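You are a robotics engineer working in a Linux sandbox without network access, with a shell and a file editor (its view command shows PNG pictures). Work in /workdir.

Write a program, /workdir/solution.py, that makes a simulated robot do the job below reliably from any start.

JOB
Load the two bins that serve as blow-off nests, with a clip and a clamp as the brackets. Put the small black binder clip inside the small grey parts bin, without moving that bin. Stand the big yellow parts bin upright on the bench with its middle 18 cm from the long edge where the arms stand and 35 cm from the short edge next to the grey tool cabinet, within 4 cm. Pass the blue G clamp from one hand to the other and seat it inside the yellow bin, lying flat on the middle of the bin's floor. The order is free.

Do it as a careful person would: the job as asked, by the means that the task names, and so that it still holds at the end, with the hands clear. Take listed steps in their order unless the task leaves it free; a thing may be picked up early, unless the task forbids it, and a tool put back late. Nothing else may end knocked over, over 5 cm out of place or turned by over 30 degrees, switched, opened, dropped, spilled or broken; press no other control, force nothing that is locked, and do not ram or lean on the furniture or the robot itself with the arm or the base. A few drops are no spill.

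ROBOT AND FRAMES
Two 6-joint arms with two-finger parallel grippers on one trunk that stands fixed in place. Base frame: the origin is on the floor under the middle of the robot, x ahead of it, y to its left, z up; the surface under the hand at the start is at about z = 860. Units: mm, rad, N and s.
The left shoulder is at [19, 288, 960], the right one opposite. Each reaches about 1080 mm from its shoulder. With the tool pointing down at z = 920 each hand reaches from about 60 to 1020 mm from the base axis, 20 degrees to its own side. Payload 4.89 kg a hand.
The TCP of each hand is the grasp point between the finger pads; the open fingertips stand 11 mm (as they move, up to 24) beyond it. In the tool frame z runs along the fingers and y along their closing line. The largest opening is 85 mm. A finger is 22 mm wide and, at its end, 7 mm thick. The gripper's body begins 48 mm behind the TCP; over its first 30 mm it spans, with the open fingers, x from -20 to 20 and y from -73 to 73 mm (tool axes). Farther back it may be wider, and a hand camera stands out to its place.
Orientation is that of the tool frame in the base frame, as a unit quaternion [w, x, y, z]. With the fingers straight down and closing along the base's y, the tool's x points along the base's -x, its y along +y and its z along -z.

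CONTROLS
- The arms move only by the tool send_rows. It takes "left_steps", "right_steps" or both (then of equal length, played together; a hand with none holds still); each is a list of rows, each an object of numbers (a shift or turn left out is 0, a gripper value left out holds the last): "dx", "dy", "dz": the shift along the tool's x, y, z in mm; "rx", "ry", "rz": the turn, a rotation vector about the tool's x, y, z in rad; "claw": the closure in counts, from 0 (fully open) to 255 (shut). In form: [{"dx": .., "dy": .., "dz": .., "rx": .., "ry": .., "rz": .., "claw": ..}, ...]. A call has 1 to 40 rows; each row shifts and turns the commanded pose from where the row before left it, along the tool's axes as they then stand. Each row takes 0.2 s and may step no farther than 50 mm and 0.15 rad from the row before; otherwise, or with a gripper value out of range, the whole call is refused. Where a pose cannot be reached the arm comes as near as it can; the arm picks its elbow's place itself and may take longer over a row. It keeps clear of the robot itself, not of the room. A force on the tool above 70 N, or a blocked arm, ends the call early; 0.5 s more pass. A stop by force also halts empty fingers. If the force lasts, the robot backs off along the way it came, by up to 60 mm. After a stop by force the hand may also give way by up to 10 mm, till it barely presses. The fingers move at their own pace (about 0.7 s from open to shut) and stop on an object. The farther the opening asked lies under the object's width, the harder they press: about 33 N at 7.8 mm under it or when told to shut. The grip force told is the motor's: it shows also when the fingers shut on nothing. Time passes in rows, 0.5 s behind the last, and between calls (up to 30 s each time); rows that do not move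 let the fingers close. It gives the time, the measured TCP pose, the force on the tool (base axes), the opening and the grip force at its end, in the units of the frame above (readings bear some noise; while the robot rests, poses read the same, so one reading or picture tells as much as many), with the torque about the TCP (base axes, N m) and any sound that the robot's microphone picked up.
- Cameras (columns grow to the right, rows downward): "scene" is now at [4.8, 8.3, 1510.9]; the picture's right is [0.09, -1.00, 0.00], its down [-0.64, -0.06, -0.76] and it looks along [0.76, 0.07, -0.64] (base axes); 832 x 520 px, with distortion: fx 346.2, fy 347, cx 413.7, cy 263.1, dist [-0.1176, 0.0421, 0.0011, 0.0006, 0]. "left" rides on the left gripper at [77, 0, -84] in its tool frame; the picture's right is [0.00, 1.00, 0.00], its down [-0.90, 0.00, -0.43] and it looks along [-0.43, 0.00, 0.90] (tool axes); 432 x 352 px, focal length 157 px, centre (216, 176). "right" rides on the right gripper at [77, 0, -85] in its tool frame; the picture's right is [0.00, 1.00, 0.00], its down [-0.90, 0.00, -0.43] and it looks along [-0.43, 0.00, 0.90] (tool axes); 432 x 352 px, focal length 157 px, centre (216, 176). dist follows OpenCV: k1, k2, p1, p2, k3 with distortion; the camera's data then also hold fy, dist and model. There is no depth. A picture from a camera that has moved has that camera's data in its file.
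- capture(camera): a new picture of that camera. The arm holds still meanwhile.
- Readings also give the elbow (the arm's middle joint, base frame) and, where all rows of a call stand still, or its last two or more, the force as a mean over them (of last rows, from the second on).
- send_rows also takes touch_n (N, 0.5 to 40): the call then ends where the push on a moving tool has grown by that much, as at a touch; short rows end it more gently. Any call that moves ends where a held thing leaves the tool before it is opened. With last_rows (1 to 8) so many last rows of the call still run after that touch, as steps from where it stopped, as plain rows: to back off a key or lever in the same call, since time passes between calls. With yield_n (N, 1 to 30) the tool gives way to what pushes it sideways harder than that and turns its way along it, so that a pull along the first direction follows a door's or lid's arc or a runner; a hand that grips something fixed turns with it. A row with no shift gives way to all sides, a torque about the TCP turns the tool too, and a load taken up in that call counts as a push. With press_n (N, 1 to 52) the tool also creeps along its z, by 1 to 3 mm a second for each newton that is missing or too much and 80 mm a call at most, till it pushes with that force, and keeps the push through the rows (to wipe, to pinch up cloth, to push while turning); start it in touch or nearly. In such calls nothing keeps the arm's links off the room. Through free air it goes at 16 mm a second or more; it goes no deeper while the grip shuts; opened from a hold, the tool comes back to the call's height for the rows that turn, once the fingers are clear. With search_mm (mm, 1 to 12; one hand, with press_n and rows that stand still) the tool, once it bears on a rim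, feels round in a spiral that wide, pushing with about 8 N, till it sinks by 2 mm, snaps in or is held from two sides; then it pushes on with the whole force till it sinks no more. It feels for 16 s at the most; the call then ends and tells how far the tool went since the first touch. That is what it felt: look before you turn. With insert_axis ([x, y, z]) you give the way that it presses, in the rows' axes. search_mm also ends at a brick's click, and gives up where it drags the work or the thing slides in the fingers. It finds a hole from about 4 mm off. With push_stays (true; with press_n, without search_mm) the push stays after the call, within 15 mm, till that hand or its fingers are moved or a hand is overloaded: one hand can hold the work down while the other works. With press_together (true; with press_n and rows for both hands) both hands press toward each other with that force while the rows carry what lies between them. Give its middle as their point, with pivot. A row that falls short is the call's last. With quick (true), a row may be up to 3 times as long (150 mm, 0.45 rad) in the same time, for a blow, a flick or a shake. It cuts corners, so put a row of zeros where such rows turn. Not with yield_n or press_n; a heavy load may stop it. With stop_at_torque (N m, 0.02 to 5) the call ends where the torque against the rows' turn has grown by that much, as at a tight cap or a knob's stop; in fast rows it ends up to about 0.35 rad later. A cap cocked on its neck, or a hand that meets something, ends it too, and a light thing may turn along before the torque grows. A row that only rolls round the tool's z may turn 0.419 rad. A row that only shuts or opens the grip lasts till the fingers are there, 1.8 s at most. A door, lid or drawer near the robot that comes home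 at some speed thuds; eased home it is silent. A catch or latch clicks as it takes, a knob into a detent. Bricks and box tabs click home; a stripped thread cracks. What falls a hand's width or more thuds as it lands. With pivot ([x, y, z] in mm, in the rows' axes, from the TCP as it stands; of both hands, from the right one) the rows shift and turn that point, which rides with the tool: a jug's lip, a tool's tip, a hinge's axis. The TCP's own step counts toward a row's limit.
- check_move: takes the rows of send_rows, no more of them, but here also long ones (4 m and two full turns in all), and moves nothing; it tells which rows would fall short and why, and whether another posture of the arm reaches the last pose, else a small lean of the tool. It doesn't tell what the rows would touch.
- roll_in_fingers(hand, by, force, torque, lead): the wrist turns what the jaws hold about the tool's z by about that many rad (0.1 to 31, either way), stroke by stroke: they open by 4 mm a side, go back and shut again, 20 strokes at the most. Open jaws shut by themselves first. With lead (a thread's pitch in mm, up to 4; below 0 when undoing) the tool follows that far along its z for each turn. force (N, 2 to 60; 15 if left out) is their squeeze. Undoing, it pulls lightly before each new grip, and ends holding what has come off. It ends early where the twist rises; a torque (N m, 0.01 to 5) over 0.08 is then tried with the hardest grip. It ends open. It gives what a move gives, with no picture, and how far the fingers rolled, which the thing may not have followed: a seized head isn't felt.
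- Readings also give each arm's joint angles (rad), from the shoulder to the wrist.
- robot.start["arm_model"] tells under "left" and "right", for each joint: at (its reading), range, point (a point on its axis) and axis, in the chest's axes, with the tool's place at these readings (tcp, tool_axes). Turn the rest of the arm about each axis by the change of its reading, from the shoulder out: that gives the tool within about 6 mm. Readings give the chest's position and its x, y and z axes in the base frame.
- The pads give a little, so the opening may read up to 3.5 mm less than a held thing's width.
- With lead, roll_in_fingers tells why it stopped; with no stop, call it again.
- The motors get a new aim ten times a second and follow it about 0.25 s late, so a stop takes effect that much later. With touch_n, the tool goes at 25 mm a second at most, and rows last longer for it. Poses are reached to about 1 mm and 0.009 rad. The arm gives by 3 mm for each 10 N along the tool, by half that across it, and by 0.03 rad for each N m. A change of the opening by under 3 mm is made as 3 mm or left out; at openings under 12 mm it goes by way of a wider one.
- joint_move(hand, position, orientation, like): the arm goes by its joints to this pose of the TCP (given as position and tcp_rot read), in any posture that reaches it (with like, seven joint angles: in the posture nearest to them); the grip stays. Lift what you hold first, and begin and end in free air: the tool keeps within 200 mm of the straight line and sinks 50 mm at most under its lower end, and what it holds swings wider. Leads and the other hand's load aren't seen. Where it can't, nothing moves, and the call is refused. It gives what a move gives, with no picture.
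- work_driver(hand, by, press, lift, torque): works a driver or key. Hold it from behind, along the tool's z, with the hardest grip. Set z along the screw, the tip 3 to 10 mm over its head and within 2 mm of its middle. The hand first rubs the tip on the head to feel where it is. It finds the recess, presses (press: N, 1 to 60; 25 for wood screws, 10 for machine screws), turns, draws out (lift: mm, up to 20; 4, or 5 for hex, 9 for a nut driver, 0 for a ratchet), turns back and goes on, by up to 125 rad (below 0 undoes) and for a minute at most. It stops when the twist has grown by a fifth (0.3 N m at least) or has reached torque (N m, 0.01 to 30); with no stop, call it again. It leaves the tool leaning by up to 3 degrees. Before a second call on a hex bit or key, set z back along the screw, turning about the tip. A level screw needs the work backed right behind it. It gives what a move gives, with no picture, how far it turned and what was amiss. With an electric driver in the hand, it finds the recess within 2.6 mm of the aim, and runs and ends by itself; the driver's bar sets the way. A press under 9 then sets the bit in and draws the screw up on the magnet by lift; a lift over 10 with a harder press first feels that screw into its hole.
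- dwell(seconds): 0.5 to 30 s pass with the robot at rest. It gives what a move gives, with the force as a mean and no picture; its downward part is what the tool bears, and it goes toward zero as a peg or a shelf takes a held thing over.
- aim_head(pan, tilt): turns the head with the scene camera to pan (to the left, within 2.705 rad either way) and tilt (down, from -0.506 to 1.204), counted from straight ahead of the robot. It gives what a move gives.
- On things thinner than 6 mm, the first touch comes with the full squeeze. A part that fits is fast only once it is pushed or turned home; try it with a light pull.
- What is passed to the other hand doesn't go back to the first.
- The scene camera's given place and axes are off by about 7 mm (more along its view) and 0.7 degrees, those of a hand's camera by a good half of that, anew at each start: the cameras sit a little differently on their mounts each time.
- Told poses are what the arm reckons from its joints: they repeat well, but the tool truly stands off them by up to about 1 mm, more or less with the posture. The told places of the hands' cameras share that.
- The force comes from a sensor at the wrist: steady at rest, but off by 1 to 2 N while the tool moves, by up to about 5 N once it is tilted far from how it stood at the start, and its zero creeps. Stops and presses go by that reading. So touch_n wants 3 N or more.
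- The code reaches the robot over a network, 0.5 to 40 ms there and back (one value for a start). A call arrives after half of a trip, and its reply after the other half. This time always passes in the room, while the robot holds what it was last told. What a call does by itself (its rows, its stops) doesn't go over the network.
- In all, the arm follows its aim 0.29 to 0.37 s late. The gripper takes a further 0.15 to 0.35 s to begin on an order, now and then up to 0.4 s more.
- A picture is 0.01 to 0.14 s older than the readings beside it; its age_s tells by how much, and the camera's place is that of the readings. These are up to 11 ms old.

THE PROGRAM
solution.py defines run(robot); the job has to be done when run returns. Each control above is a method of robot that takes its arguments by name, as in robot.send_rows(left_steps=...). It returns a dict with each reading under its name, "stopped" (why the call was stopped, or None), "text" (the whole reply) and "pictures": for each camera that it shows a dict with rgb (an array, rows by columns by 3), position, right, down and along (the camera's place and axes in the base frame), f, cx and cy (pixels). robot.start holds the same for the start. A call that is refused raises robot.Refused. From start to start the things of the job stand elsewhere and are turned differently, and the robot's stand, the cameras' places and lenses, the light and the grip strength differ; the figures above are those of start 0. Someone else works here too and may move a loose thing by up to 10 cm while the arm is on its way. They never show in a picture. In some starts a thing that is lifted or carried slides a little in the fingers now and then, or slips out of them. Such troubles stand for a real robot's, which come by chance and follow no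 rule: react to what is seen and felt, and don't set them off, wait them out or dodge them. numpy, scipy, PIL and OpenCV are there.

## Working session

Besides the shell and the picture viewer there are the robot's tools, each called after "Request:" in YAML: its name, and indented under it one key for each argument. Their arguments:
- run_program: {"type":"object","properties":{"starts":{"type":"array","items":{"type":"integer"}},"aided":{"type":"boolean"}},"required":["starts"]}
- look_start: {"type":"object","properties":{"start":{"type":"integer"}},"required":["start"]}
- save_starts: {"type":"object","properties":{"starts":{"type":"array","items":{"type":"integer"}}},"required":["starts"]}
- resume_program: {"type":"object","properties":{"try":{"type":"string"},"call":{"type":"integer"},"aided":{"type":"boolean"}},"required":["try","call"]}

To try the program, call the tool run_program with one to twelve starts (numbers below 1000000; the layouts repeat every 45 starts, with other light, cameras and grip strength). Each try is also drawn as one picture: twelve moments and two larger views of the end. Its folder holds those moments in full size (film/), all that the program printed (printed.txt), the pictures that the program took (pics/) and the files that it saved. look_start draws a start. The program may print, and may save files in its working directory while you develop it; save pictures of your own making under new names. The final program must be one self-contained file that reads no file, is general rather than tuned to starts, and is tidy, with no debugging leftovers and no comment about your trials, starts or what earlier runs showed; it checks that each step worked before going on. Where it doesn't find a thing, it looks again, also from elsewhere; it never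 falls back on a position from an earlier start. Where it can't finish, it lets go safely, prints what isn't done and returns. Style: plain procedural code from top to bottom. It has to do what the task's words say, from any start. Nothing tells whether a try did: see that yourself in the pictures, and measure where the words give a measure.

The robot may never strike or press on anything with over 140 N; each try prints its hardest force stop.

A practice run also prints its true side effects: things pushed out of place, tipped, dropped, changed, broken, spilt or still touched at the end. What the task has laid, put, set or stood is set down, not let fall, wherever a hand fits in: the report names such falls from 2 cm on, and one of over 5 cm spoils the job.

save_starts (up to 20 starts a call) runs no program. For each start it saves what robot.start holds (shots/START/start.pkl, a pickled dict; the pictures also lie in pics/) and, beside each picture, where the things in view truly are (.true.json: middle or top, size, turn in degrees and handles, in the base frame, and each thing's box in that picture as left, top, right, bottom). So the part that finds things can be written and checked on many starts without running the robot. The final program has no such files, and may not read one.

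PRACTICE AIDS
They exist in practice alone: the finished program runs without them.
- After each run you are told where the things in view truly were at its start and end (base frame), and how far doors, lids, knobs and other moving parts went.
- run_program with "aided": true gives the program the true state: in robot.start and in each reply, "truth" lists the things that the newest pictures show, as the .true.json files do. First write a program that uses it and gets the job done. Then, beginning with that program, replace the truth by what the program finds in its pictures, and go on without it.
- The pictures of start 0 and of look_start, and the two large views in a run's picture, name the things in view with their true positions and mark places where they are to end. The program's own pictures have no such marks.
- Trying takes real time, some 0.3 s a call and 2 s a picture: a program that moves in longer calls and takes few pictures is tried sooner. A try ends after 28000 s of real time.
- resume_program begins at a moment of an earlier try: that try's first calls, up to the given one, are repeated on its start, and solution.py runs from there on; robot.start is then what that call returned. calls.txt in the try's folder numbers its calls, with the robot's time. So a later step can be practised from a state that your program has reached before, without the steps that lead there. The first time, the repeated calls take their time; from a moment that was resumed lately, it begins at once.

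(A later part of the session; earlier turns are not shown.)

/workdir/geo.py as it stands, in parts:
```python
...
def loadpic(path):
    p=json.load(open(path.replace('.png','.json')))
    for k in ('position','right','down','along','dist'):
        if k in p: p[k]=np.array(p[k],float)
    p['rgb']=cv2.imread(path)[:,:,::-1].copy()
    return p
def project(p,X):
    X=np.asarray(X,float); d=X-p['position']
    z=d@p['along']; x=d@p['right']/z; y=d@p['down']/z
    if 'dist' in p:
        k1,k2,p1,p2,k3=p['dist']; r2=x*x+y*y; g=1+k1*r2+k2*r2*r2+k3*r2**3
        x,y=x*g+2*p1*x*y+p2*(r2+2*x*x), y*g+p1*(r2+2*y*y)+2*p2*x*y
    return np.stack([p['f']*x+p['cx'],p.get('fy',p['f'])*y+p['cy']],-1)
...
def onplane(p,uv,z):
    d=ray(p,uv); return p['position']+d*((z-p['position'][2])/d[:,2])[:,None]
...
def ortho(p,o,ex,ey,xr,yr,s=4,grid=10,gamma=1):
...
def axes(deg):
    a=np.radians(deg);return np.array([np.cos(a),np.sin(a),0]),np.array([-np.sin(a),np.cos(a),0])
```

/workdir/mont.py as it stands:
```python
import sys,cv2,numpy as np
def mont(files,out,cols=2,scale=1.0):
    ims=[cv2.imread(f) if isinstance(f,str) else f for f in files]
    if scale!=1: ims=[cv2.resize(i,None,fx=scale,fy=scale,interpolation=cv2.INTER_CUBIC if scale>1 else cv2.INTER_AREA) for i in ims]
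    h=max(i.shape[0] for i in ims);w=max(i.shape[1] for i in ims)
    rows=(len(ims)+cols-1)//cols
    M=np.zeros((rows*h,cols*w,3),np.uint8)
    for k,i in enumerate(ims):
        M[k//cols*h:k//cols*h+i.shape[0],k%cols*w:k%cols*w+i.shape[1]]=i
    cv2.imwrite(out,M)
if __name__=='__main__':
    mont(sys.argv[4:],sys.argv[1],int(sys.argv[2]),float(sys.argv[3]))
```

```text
truly, parts that move: yellow disc left wing turns from 0 (shut) to 50 (open) degrees: -0 at the start, -0 to -0 on the way, -0 at the end; blue disc right wing turns from 0 (shut) to 50 (open) degrees: -0 at the start, -0 to -0 on the way, -0 at the end; blue disc left wing turns from 0 (shut) to 50 (open) degrees: -0 at the start, -0 to -0 on the way, -0 at the end; yellow disc left tip turns from 0 (shut) to 50 (open) degrees: -0 at the start, -0 to -0 on the way, -0 at the end; hand wheel turns from 0 (shut) to 360 (open) degrees: -0 at the start, -0 to -0 on the way, -0 at the end; blue disc right tip turns from 0 (shut) to 50 (open) degrees: -0 at the start, -0 to -0 on the way, -0 at the end; yellow disc right wing turns from 0 (shut) to 50 (open) degrees: -0 at the start, -0 to -0 on the way, -0 at the end; blue disc left tip turns from 0 (shut) to 50 (open) degrees: -0 at the start, -0 to -0 on the way, -0 at the end
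move left [ 450.  300. 1200.] err [ 0.   0.2 -0.1] 0.0028 None [0.2, 0.4, 0.9] []
move right [ 450. -200. 1200.] err [0.3 0.3 0.2] 0.0 None [-0.2, -0.3, 0.0] []
move left [ 560.  330. 1130.] err [-0.2  0.1 -0.3] 0.0 None [0.3, -0.2, 0.0] []
move right [ 560. -150. 1130.] err [-0.7 -0.4 -0.1] 0.0 None [0.0, -0.2, -0.4] []
move left [ 540.  330. 1090.] err [ 0.1 -0.1 -0.2] 0.0045 None [-0.1, 0.2, -0.7] []
move right [ 560. -130. 1090.] err [ 0.4 -0.2  0.4] 0.0075 None [0.0, -0.5, 0.3] []
move left [ 540.  380. 1110.] err [0.8 0.  0.6] 0.003 None [-0.6, -0.4, -0.2] []
move right [ 560. -100. 1110.] err [ 0.   0.2 -1.4] 0.0028 None [0.0, -0.7, -0.4] []
move left [ 560.  330. 1040.] err [-0.4  0.3 -0.6] 0.0075 None [-0.1, 0.1, 0.6] []
move right [ 720. -200. 1130.] err [ 0.5  0.6 -0.5] 0.0066 None [-0.2, -0.2, -0.1] []
```

```bash
cd /workdir
cat > cal.py <<'E'
import numpy as np, cv2, pickle, glob, time
from scipy.spatial.transform import Rotation as Rot
from scipy.optimize import least_squares
from geo import *
BENCH=860.
def remount(p,e):
    A=np.array([p['right'],p['down'],p['along']]).T
    B=A@Rot.from_rotvec(e[3:]).as_matrix()
    return {**p,'position':p['position']+A@e[:3],'right':B[:,0],'down':B[:,1],'along':B[:,2]}
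def topview(p,x0,y0,nx,ny,res,z=BENCH):
    X=np.stack(np.broadcast_arrays(x0+res*np.arange(nx)[:,None],y0+res*np.arange(ny)[None,:],z),-1)
    uv=project(p,X).astype(np.float32)
    h,w=p['rgb'].shape[:2]
    ok=(uv[...,0]>2)&(uv[...,0]<w-3)&(uv[...,1]>2)&(uv[...,1]<h-3)&((X-p['position'])@p['along']>0)
    return cv2.remap(p['rgb'],uv[...,0],uv[...,1],cv2.INTER_CUBIC),ok,uv
def woodmask(rgb):
    f=cv2.GaussianBlur(rgb.astype(np.float32),(0,0),1.0)
    r,g,b=f[...,0],f[...,1],f[...,2]
    return (r>b*1.12)&(r>35)&(b>0.36*r)
def calibrate(pics,x0,y0,verbose=False):
    e=np.zeros(6); res=1.5; n=400
    for reach in (16,5,3):
        V=[]
        for p in pics:
            q=remount(p,e)
            im,ok,uv=topview(q,x0,y0,n,n,res)
            wood=ok&woodmask(im)
            g=np.log(im.astype(np.float32).sum(2)+10)
            w=wood.astype(np.float32)
            g=cv2.GaussianBlur(g,(0,0),1.0)-cv2.GaussianBlur(g*w,(0,0),5)/(cv2.GaussianBlur(w,(0,0),5)+1e-3)
            wood=cv2.erode(wood.astype(np.uint8),np.ones((7,7)))>0
            V.append((q,g*wood,wood))
        M=[];h=16
        for a in range(len(V)):
            for b in range(a+1,len(V)):
                both=V[a][2]&V[b][2]; A=[];B=[];W=[]
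                for i in range(h+reach,n-h-reach,h):
                    for j in range(h+reach,n-h-reach,h):
                        if not both[i-h:i+h+1,j-h:j+h+1].all(): continue
                        c=cv2.matchTemplate(V[b][1][i-h-reach:i+h+reach+1,j-h-reach:j+h+reach+1],V[a][1][i-h:i+h+1,j-h:j+h+1],cv2.TM_CCOEFF_NORMED)
                        u,v=np.unravel_index(c.argmax(),c.shape)
                        if c[u,v]<0.7 or not(0<u<2*reach and 0<v<2*reach): continue
                        k=c[u-1:u+2,v-1:v+2]
                        gr=np.array([k[2,1]-k[0,1],k[1,2]-k[1,0]])/2
                        xy=(k[2,2]+k[0,0]-k[0,2]-k[2,0])/4
                        H=-np.array([[k[2,1]+k[0,1]-2*k[1,1],xy],[xy,k[1,2]+k[1,0]-2*k[1,1]]])
                        if np.linalg.eigvalsh(H)[0]<=1e-4: continue
                        d=np.clip(np.linalg.solve(H,gr),-1,1)+[u-reach,v-reach]
                        A.append([x0+res*i,y0+res*j,BENCH]);B.append([x0+res*(i+d[0]),y0+res*(j+d[1]),BENCH]);W.append(np.linalg.cholesky(H/np.trace(H)).T)
                if A: M.append((a,b,project(V[a][0],A),project(V[b][0],B),np.array(W)))
        def f(e):
            Q=[remount(p,e) for p in pics]
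            r=[np.einsum('nij,nj->ni',W,(onplane(Q[a],ua,BENCH)-onplane(Q[b],ub,BENCH))[:,:2]).ravel() for a,b,ua,ub,W in M]
            return np.concatenate(r+[e[:3]/5,e[3:]/0.008])
        for sc in (4,1):
            s=least_squares(f,e,loss='cauchy',f_scale=sc,x_scale=[1,1,1,.003,.003,.003]); e=s.x
        if verbose: print('  ',sum(len(m[2]) for m in M),np.round(e[:3],1),np.round(np.degrees(e[3:]),2),round(np.median(abs(s.fun)),2),round(np.percentile(abs(s.fun),90),2))
    return e
if __name__=='__main__':
    E={}
    for s in (0,1,2,3,5,6,7,8,13,15,18,26):
        T,D=pickle.load(open(f'runs/004_start{s}/D.pkl','rb'))
        for h,y0 in (('left',50),('right',-350)):
            t=time.time();print(s,h,end='')
            import io,contextlib
            b=io.StringIO()
            with contextlib.redirect_stdout(b): E[s,h]=calibrate([p for p in D if p['name']==h],270,y0,True)
            L=b.getvalue().splitlines();print(L[0],L[-1],round(time.time()-t,1))
    pickle.dump(E,open('E.pkl','wb'))
E
python3 cal.py
```

```text
0 left   973 [-5.5  0.7 -1.1] [ 0.22  0.77 -1.06] 0.13 0.62    1017 [-5.7  0.5 -0.9] [ 0.2   0.81 -1.05] 0.14 0.56 1.2
0 right   629 [0.1 0.6 4.9] [-0.14  0.25  0.09] 0.1 0.28    658 [0.2 0.6 4.8] [-0.15  0.23  0.1 ] 0.09 0.28 0.9
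1 left   985 [0.8 2.7 5.3] [0.14 0.28 0.16] 0.08 0.3    981 [0.7 2.6 5.5] [0.15 0.28 0.18] 0.07 0.25 1.2
1 right   254 [-1.5  2.6  6.8] [-0.72  0.06 -0.34] 0.13 0.45    257 [-1.3  2.5  6.6] [-0.77  0.04 -0.33] 0.11 0.39 0.6
2 left   1024 [-2.  -0.2  6.9] [ 0.07  0.11 -0.51] 0.12 0.39    1011 [-2.1 -0.1  7. ] [ 0.07  0.17 -0.64] 0.11 0.33 1.4
2 right   451 [ 1.3 -1.7 -0.5] [-0.27  0.3  -0.09] 0.13 0.41    462 [ 1.4 -1.8 -0.5] [-0.28  0.28 -0.1 ] 0.13 0.36 0.8
3 left   884 [2.3 1.5 2. ] [ 0.26  0.75 -1.11] 0.09 0.31    941 [2.2 1.6 2. ] [ 0.27  0.75 -1.09] 0.09 0.27 1.3
3 right   632 [ -0.7   2.7 -13.1] [-0.11  0.28  0.33] 0.11 0.35    726 [ -0.4   2.8 -13.2] [-0.08  0.24  0.36] 0.1 0.31 1.0
5 left   967 [  2.7   6.5 -15.5] [ 0.31  1.19 -1.94] 0.3 0.82    1049 [  2.5   6.5 -15.8] [ 0.31  1.3  -2.17] 0.28 0.71 1.5
5 right   481 [5.3 1.5 7.5] [-0.21 -0.49  0.16] 0.31 0.8    511 [5.7 2.  7.4] [-0.15 -0.55  0.18] 0.31 0.77 0.9
6 left   1004 [ 3.9 -0.   9.2] [ 0.65  0.95 -2.45] 0.18 0.47    993 [3.6 0.1 9.2] [ 0.66  1.03 -2.55] 0.17 0.44 1.3
6 right   559 [0.6 1.7 4.3] [-0.2   0.92 -0.05] 0.17 0.55    581 [0.6 1.8 4.3] [-0.21  0.92 -0.05] 0.16 0.48 0.9
7 left   901 [3.6 1.7 0.6] [0.05 0.12 0.14] 0.1 0.37    898 [3.5 1.8 0.6] [0.07 0.15 0.1 ] 0.09 0.28 1.4
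7 right   318 [ 0.3 -0.8  0.3] [-0.12  0.1  -0.31] 0.1 0.37    373 [ 0.2 -0.7  0.4] [-0.11  0.12 -0.35] 0.1 0.35 0.7
8 left   888 [ 5.5  4.1 -1.9] [ 0.08  0.63 -0.27] 0.1 0.38    935 [ 5.3  4.2 -1.7] [ 0.1   0.69 -0.34] 0.09 0.32 1.3
8 right   568 [ 1.1 -1.2 -1.1] [ 0.31 -0.06  0.11] 0.1 0.34    674 [ 1.1 -1.2 -1.1] [ 0.32 -0.06  0.14] 0.1 0.36 1.0
13 left   838 [ 2.1  3.5 -7.4] [ 0.43  0.67 -0.86] 0.15 0.57    921 [ 1.9  3.5 -7.1] [ 0.44  0.73 -0.94] 0.13 0.5 1.3
13 right   514 [1.6 2.1 5.9] [-0.45 -0.06  0.26] 0.09 0.38    519 [1.7 2.2 5.9] [-0.45 -0.08  0.24] 0.09 0.37 0.8
15 left   892 [ 3.2 -2.2  3. ] [ 0.11 -0.15  0.02] 0.19 0.91    789 [ 3.1 -2.2  3.2] [ 0.13 -0.2   0.23] 0.16 0.47 1.2
15 right   426 [ 3.7 -1.1  2.9] [ 0.09  0.3  -0.39] 0.13 0.46    478 [ 3.8 -1.   2.9] [ 0.1   0.29 -0.4 ] 0.13 0.39 0.8
18 left   956 [-0.  -0.1  8.5] [ 0.11  0.79 -0.64] 0.12 0.37    925 [-0.3 -0.   8.5] [ 0.12  0.84 -0.65] 0.1 0.29 1.3
18 right   573 [ 2.8  1.9 -0.3] [-0.02 -0.03 -0.3 ] 0.13 0.37    612 [ 2.9  2.  -0.3] [-0.01 -0.03 -0.31] 0.13 0.39 1.0
26 left   1064 [ 1.1 -3.1  4.5] [ 0.02 -0.38  0.1 ] 0.13 0.41    1025 [ 0.8 -3.2  4.5] [ 0.02 -0.32  0.1 ] 0.11 0.31 1.4
26 right   463 [-2.1 -2.2  4.4] [-0.31 -0.44  0.12] 0.14 0.47    494 [-2.  -2.3  4.3] [-0.33 -0.45  0.14] 0.12 0.38 0.8
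```

```bash
cd /workdir; python3 - <<'E'
s=open('cal.py').read()
s=s.replace("B=A@Rot.from_rotvec(e[3:]).as_matrix()","B=A@Rot.from_rotvec(e[3:6]).as_matrix()")
s=s.replace("'along':B[:,2]}","'along':B[:,2],'f':p['f']*(1+e[6]),'cx':p['cx']+e[7],'cy':p['cy']+e[8],'dist':np.array([e[9],0,0,0,0])}")
s=s.replace("e=np.zeros(6)","e=np.zeros(10)").replace("e[3:]/0.008]","e[3:6]/0.008,e[6:7]/0.02,e[7:9]/2,e[9:]/0.02]").replace("x_scale=[1,1,1,.003,.003,.003]","x_scale=[1,1,1,.003,.003,.003,.003,.5,.5,.003]")
s=s.replace("np.round(np.degrees(e[3:]),2)","np.round(np.degrees(e[3:6]),2),np.round(e[6:]*[100,1,1,100],1)").replace("print(L[0],L[-1]","print(L[-1]")
open('cal2.py','w').write(s)
E
python3 cal2.py
```

```text
0 left   1028 [-6.8 -0.2  3.3] [ 0.51  0.57 -0.96] [-2.4 -1.1 -1.6 -0.2] 0.09 0.28 1.4
0 right   658 [0.8 0.1 3.4] [-0.1   0.25  0.12] [ 0.4  0.3 -0.3  0.2] 0.1 0.24 1.1
1 left   1009 [0.2 2.5 5.4] [0.37 0.19 0.11] [-0.4 -0.6 -1.  -0. ] 0.06 0.18 1.4
1 right   259 [-1.3  1.5  7.5] [-0.52 -0.07 -0.28] [-0.4 -0.3 -1.1  0.1] 0.07 0.24 0.7
2 left   1023 [-2.6 -0.1  8.1] [ 0.38  0.17 -0.72] [-0.8 -0.3 -1.1  0.1] 0.1 0.28 1.4
2 right   462 [ 1.4 -2.9  0.9] [-0.04  0.11 -0.05] [-0.3 -0.5 -1.1 -0. ] 0.08 0.25 0.9
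3 left   944 [1.8 1.3 2.4] [ 0.4   0.62 -1.1 ] [-0.5 -0.6 -0.7 -0. ] 0.07 0.21 1.3
3 right   728 [ -1.    2.1 -11.2] [0.09 0.15 0.43] [-0.6 -0.5 -0.8  0. ] 0.09 0.23 1.1
5 left   1042 [  2.    6.5 -11.2] [ 0.29  1.37 -2.16] [-1.6 -0.1  0.   0. ] 0.22 0.58 1.5
5 right   525 [6.7 4.1 5. ] [-0.26 -0.33  0.14] [0.5 1.1 1.  0.4] 0.27 0.73 1.0
6 left   1026 [ 3.6 -0.2 10.7] [ 1.11  1.02 -2.56] [-1.4 -0.  -1.8  0.2] 0.14 0.39 1.5
6 right   582 [ 0.8  2.  13.1] [ 0.53  0.8  -0.07] [-2.5 -0.3 -1.9  0.2] 0.14 0.42 1.0
7 left   902 [2.8 1.7 1. ] [0.24 0.09 0.06] [-0.4 -0.5 -0.7 -0. ] 0.08 0.24 1.5
7 right   372 [-0.5 -1.3 -0.1] [-0.06  0.08 -0.33] [ 0.  -0.4 -0.3  0.2] 0.08 0.29 0.8
8 left   940 [ 4.5  4.1 -1.2] [ 0.2   0.6  -0.38] [-0.5 -0.7 -0.5 -0. ] 0.08 0.24 1.4
8 right   680 [ 0.6 -1.8 -1.5] [ 0.38 -0.09  0.15] [ 0.1 -0.3 -0.4  0.1] 0.09 0.3 1.0
13 left   977 [ 1.6  2.7 -5.2] [ 0.88  0.52 -0.82] [-2.2 -0.6 -2.3 -0. ] 0.08 0.24 1.4
13 right   521 [1.9 1.1 9.8] [-0.02 -0.25  0.33] [-1.2 -0.4 -1.6  0.1] 0.07 0.23 1.0
15 left   781 [ 2.6 -2.1  2.9] [ 0.09 -0.3   0.24] [ 0.4 -0.5  0.3 -0.1] 0.15 0.42 1.3
15 right   483 [ 3.6 -2.4 -0.1] [-0.04  0.25 -0.37] [ 0.9 -0.2 -0.2 -0.1] 0.1 0.32 0.8
18 left   933 [-0.6 -0.5 10. ] [ 0.31  0.69 -0.58] [-1.  -0.6 -1.  -0.1] 0.08 0.22 1.3
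18 right   610 [ 2.1  0.3 -3.1] [-0.13 -0.11 -0.25] [ 0.8 -0.6 -0.3  0. ] 0.08 0.24 0.9
26 left   1033 [ 0.3 -3.6  5.9] [ 0.12 -0.46  0.13] [-0.8 -0.6 -0.7 -0.2] 0.09 0.26 1.4
26 right   494 [-2.3 -3.8 -0.1] [-0.56 -0.5   0.17] [ 1.3 -0.3  0.1 -0. ] 0.1 0.3 0.8
```

```bash
cd /workdir; cat > chk.py <<'E'
from cal2 import *; from mont import mont
E=pickle.load(open('E.pkl','rb')); ims=[]
for s in (0,3,5,6,13,26):
    T,D=pickle.load(open(f'runs/004_start{s}/D.pkl','rb'))
    for h in ('left','right'):
        p=[p for p in D if p['name']==h][3 if h=='left' else 2]; q=remount(p,E[s,h]); t,R=p['tcp']
        k=4;im=cv2.resize(p['rgb'][185:255,120:312,::-1],None,fx=k,fy=k,interpolation=cv2.INTER_CUBIC); im=(255*(im/255.)**.6).astype('uint8')
        for cam,col in ((p,(0,0,255)),(q,(0,255,0))):
          for sy in (-1,1):
            for x,y,z in ((11,42.65,11),(-11,42.65,11),(11,49.65,11),(11,42.65,-26.5),(-11,42.65,-26.5)):
                u=(project(cam,t+R@[x,sy*y,z])-[120,185]+.5)*k-.5
                cv2.circle(im,(int(u[0]),int(u[1])),2,col,-1)
        cv2.putText(im,f'{s}{h}',(5,20),0,.6,(255,255,0));ims.append(im)
mont(ims,'v/a.png',2)
E
python3 chk.py
```

```text
(no output)
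```

View /workdir/v/a.png

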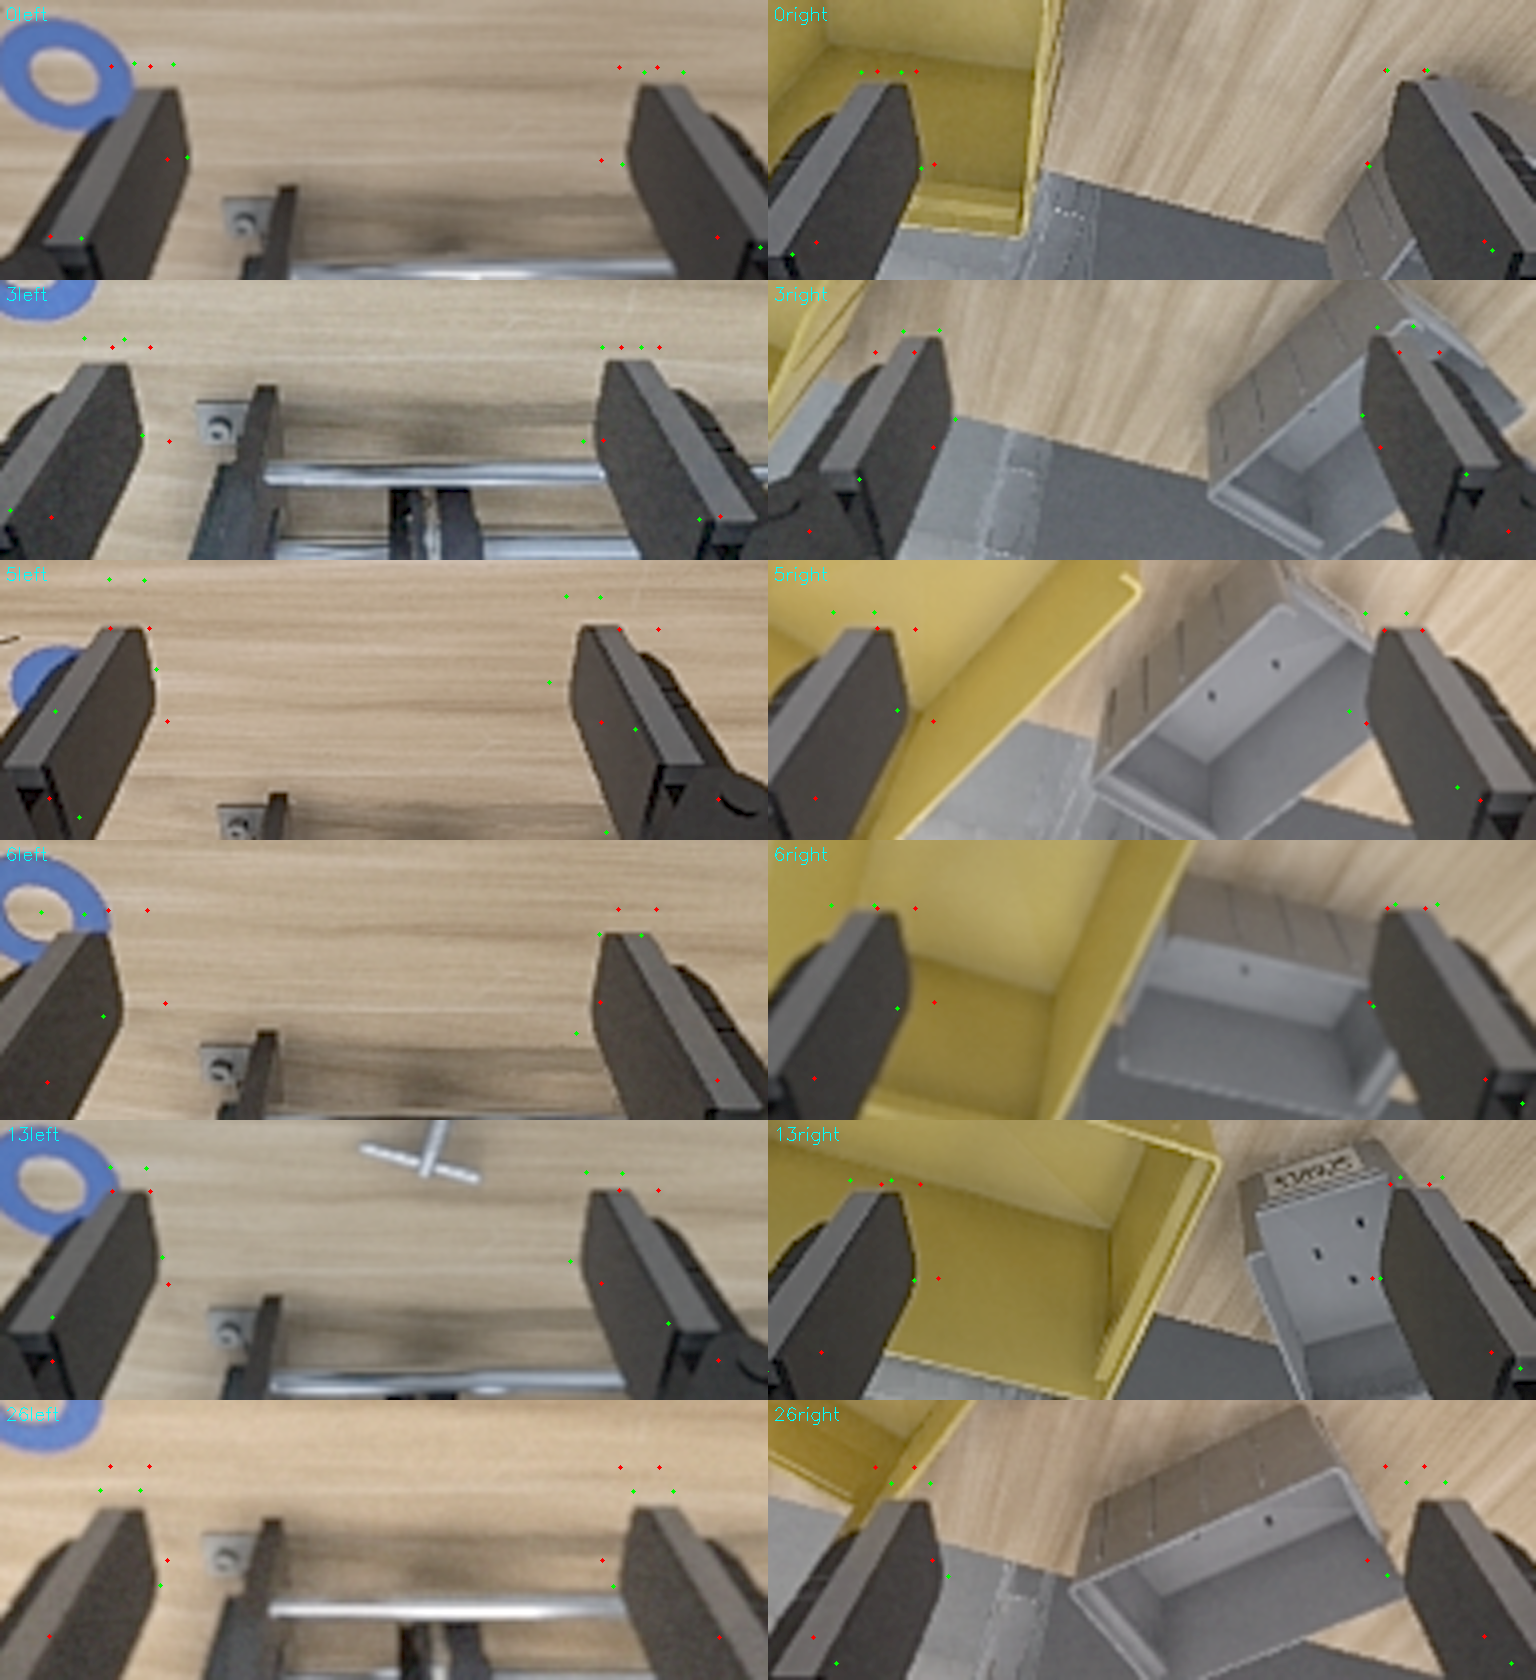

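```bash
cd /workdir; cat > chk.py <<'E'
from cal2 import *; from mont import mont
E=pickle.load(open('E.pkl','rb')); ims=[]
for s,h in ((1,'left'),(7,'right'),(8,'right')):
    T,D=pickle.load(open(f'runs/004_start{s}/D.pkl','rb'))
    P=[p for p in D if p['name']==h]; q=remount(P[0],E[s,h]); t,R=P[0]['tcp']
    q['rgb']=np.max([p['rgb'] for p in P],0)
    for sy in (-1,1):
        ims.append(ortho(q,t+R@[0,sy*42.65,0],R[:,0],R[:,2],(-25,30),(-35,25),9,grid=2,gamma=.6))
mont(ims,'v/a.png',3)
E
python3 chk.py
```

```text
(no output)
```

View /workdir/v/a.png

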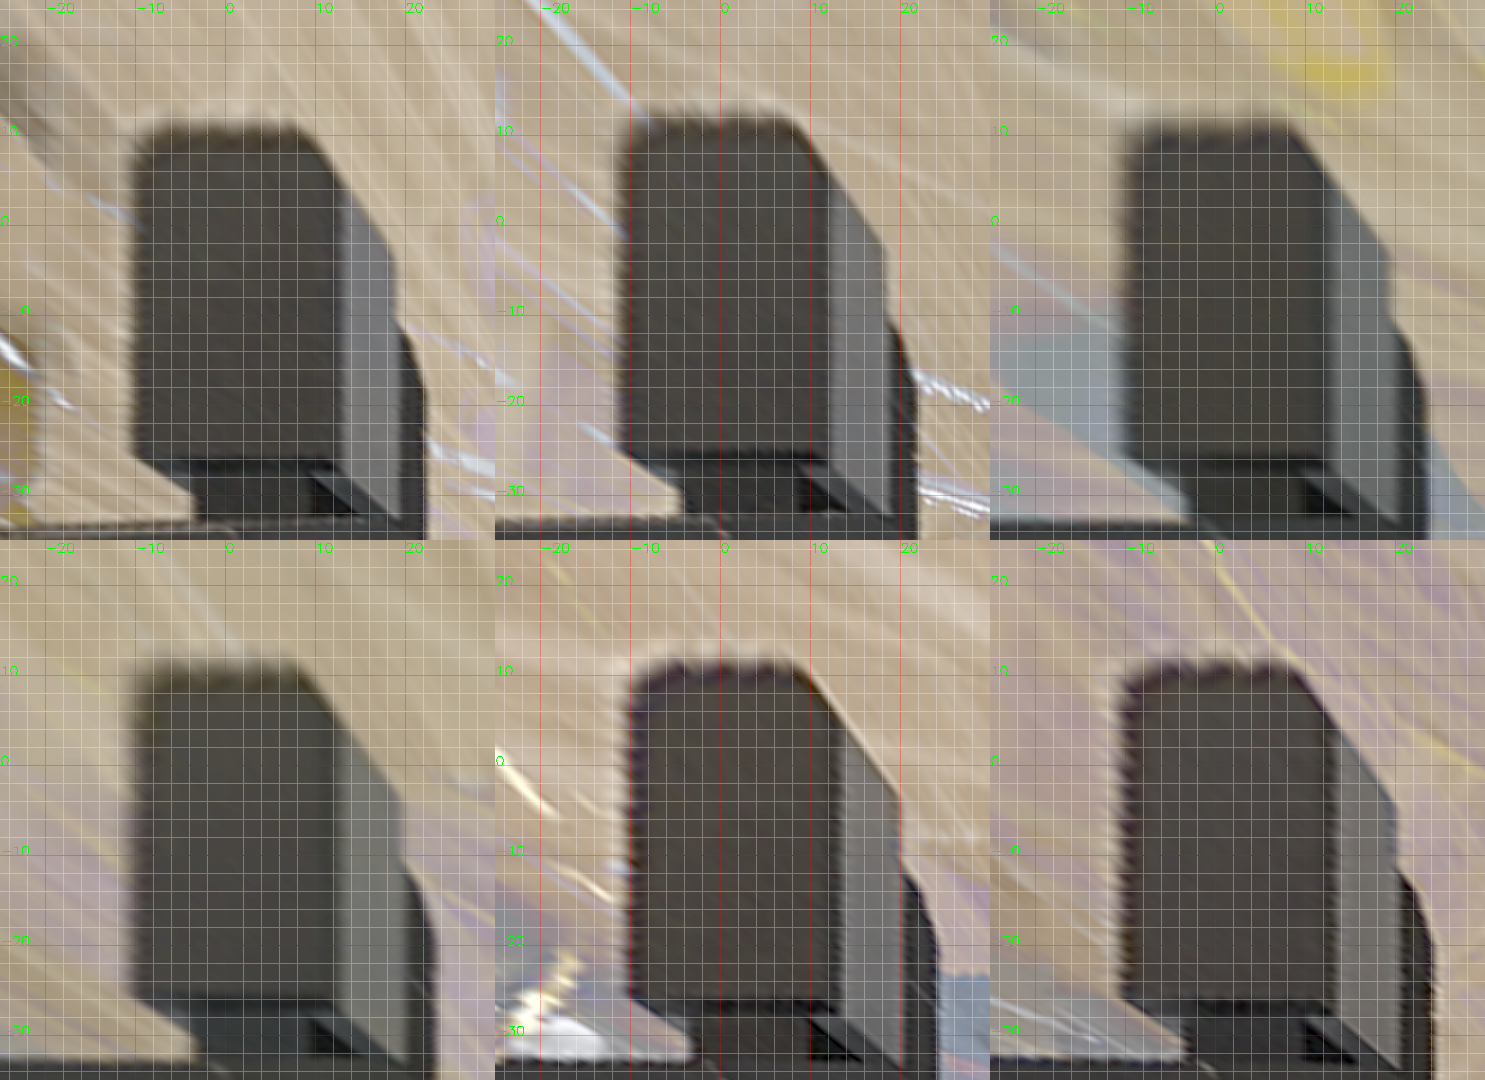

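```bash
cd /workdir; cat > chk.py <<'E'
from cal2 import *; from mont import mont
E=pickle.load(open('E.pkl','rb')); P='runs/003_start0/pics/'
L=lambda n: remount(loadpic(P+n+'.png'),E[0,n[4:]])
ex,ey=axes(-169); o=np.array([466,-171,0.])
ims=[ortho(L('010_right'),o+[0,0,985],ey,ex,(-130,130),(-85,85),3.3),ortho(L('010_right'),o+[0,0,863],ey,ex,(-130,130),(-85,85),3.3),
ortho(L('003_right'),o+[0,0,985],ey,ex,(-130,130),(-85,85),3.3),ortho(L('003_right'),o+[0,0,863],ey,ex,(-130,130),(-85,85),3.3)]
T,D=pickle.load(open(f'runs/004_start0/D.pkl','rb')); p=remount([p for p in D if p['name']=='right'][0],E[0,'right'])
ims.append(ortho(L('007_right'),o+[0,0,860]-ex*68,ey,[0,0,1],(-130,130),(-10,135),3.3))
ims.append(ortho(L('015_left'),o+[0,0,860]-ey*112,ex,[0,0,1],(-130,130),(-10,135),3.3))
mont(ims,'v/a.png',2)
E
python3 chk.py
```

```text
(no output)
```

View /workdir/v/a.png

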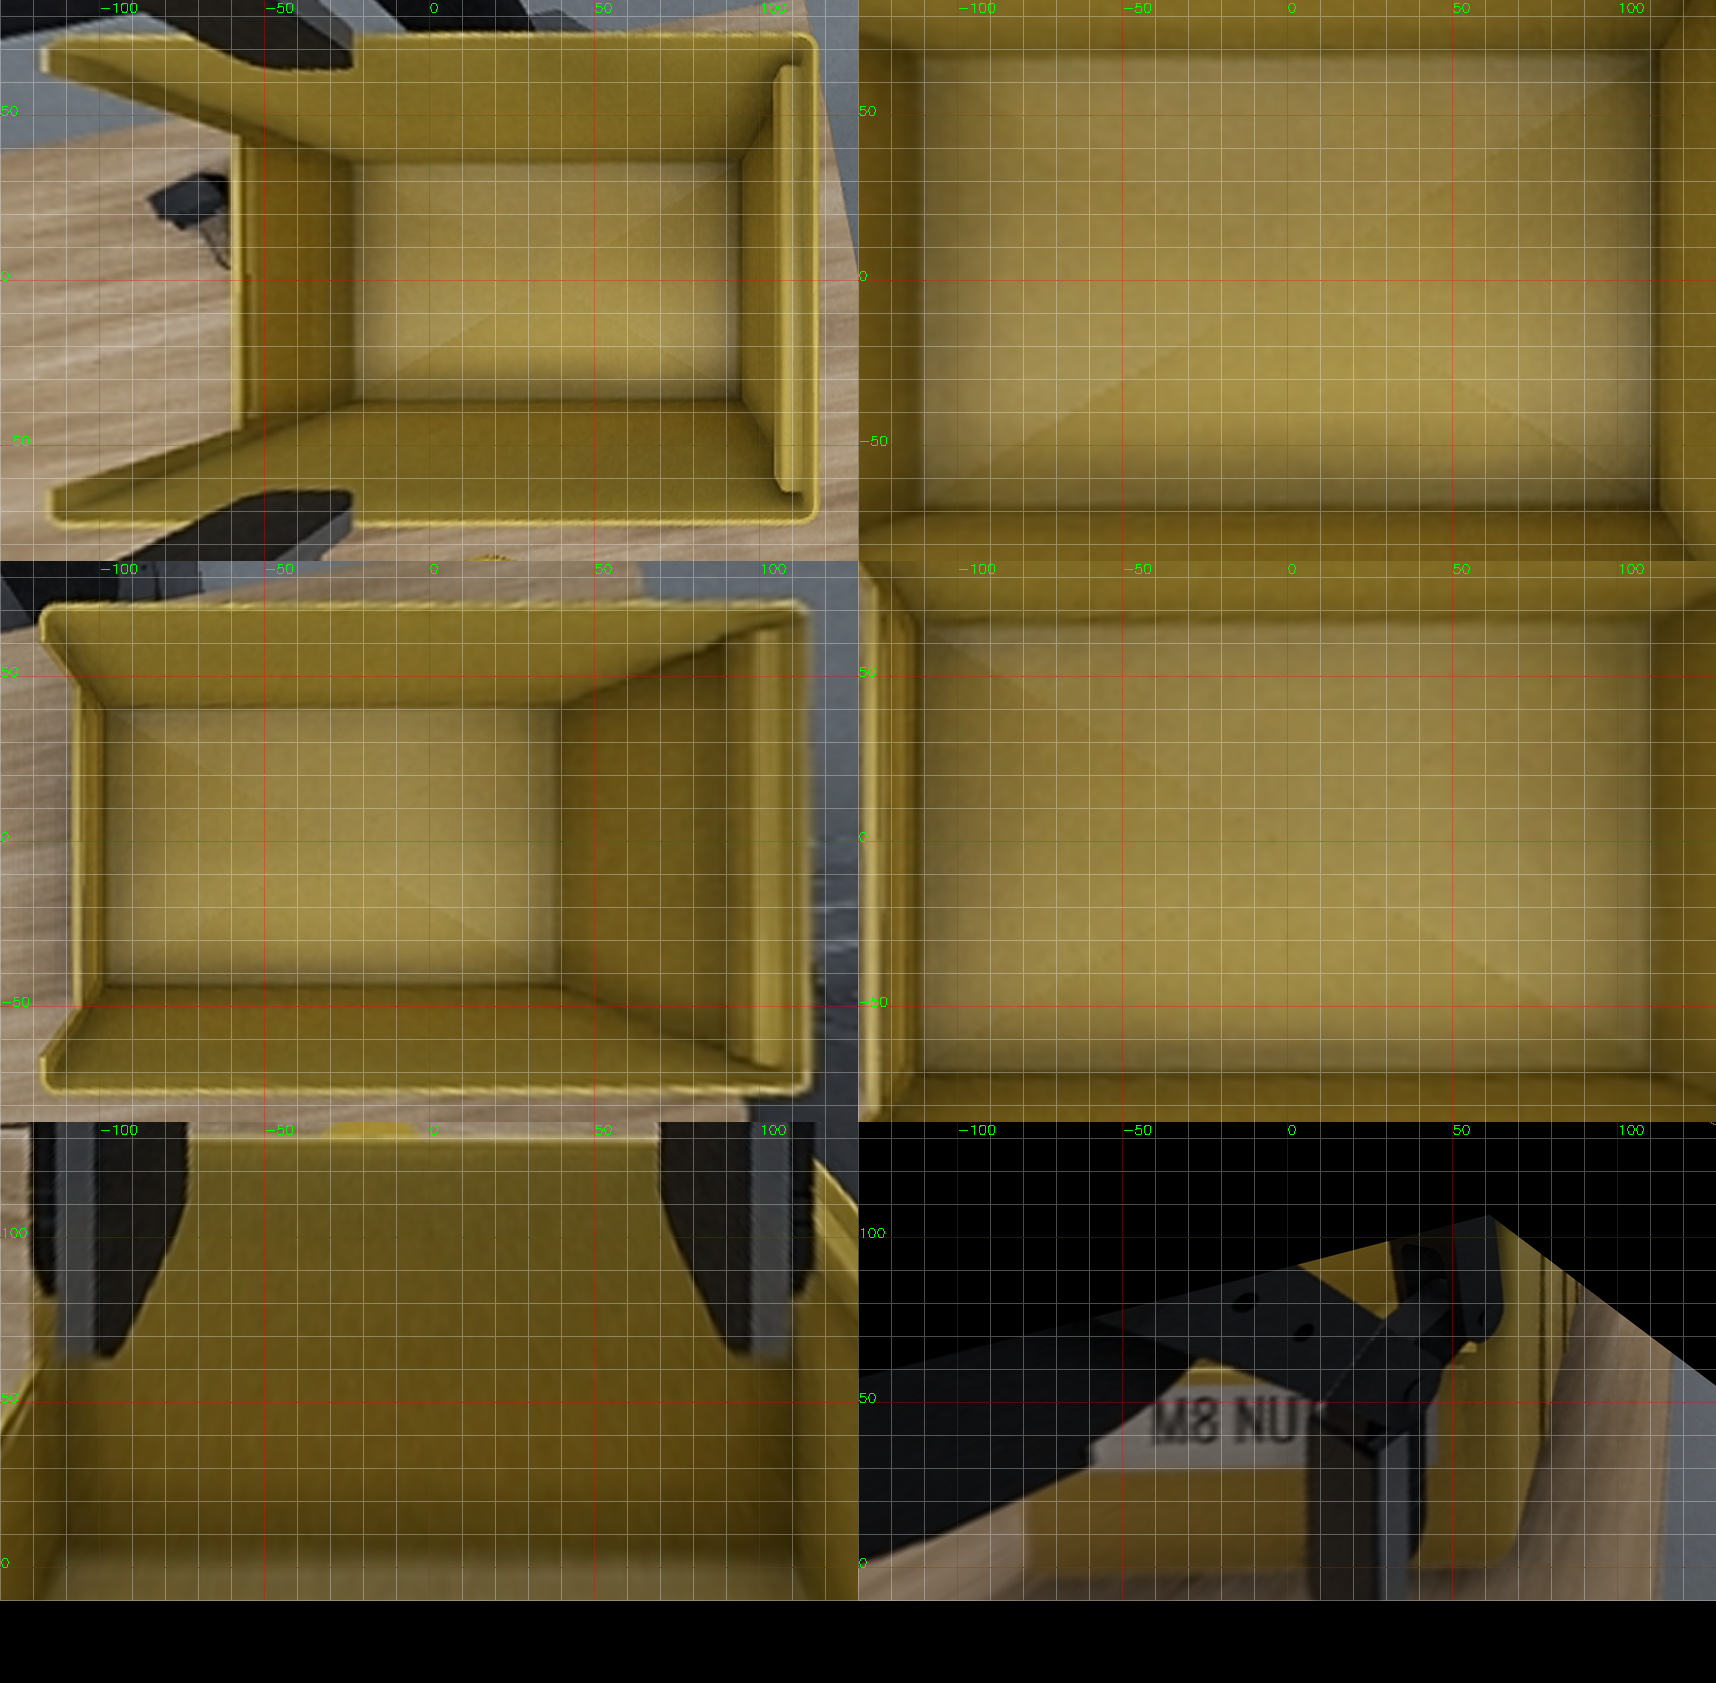

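```bash
cd /workdir
cat > chk.py <<'E'
from cal2 import *; from mont import mont
E=pickle.load(open('E.pkl','rb')); P='runs/003_start0/pics/'
L=lambda n: remount(loadpic(P+n+'.png'),E[0,n[4:]])
ex,ey=axes(-35)
ims=[ortho(L('002_left'),[476,394,873.5],ex,ey,(-110,110),(-65,65),4)]
T,D=pickle.load(open(f'runs/004_start8/D.pkl','rb')); p=remount([p for p in D if p['name']=='left'][3],E[8,'left'])
ex,ey=axes(28); ims.append(ortho(p,[494,379,873.5],ex,ey,(-110,110),(-65,65),4))
ex,ey=axes(0);o=np.array([825,-263,0.])
ims+=[ortho(L('019_right'),o+[0,0,935],ey,ex,(-110,110),(-65,65),4),ortho(L('019_right'),o+[0,0,862],ey,ex,(-110,110),(-65,65),4)]
ex,ey=axes(-105); ims.append(ortho(L('015_left'),[398,11,868],ey,ex,(-44,44),(-26,26),10,grid=2))
ex,ey=axes(0);ims.append(ortho(L('016_right'),o+[0,0,935],ey,ex,(-110,110),(-65,65),4))
mont(ims,'v/a.png',2)
E
python3 chk.py
```

```text
(no output)
```

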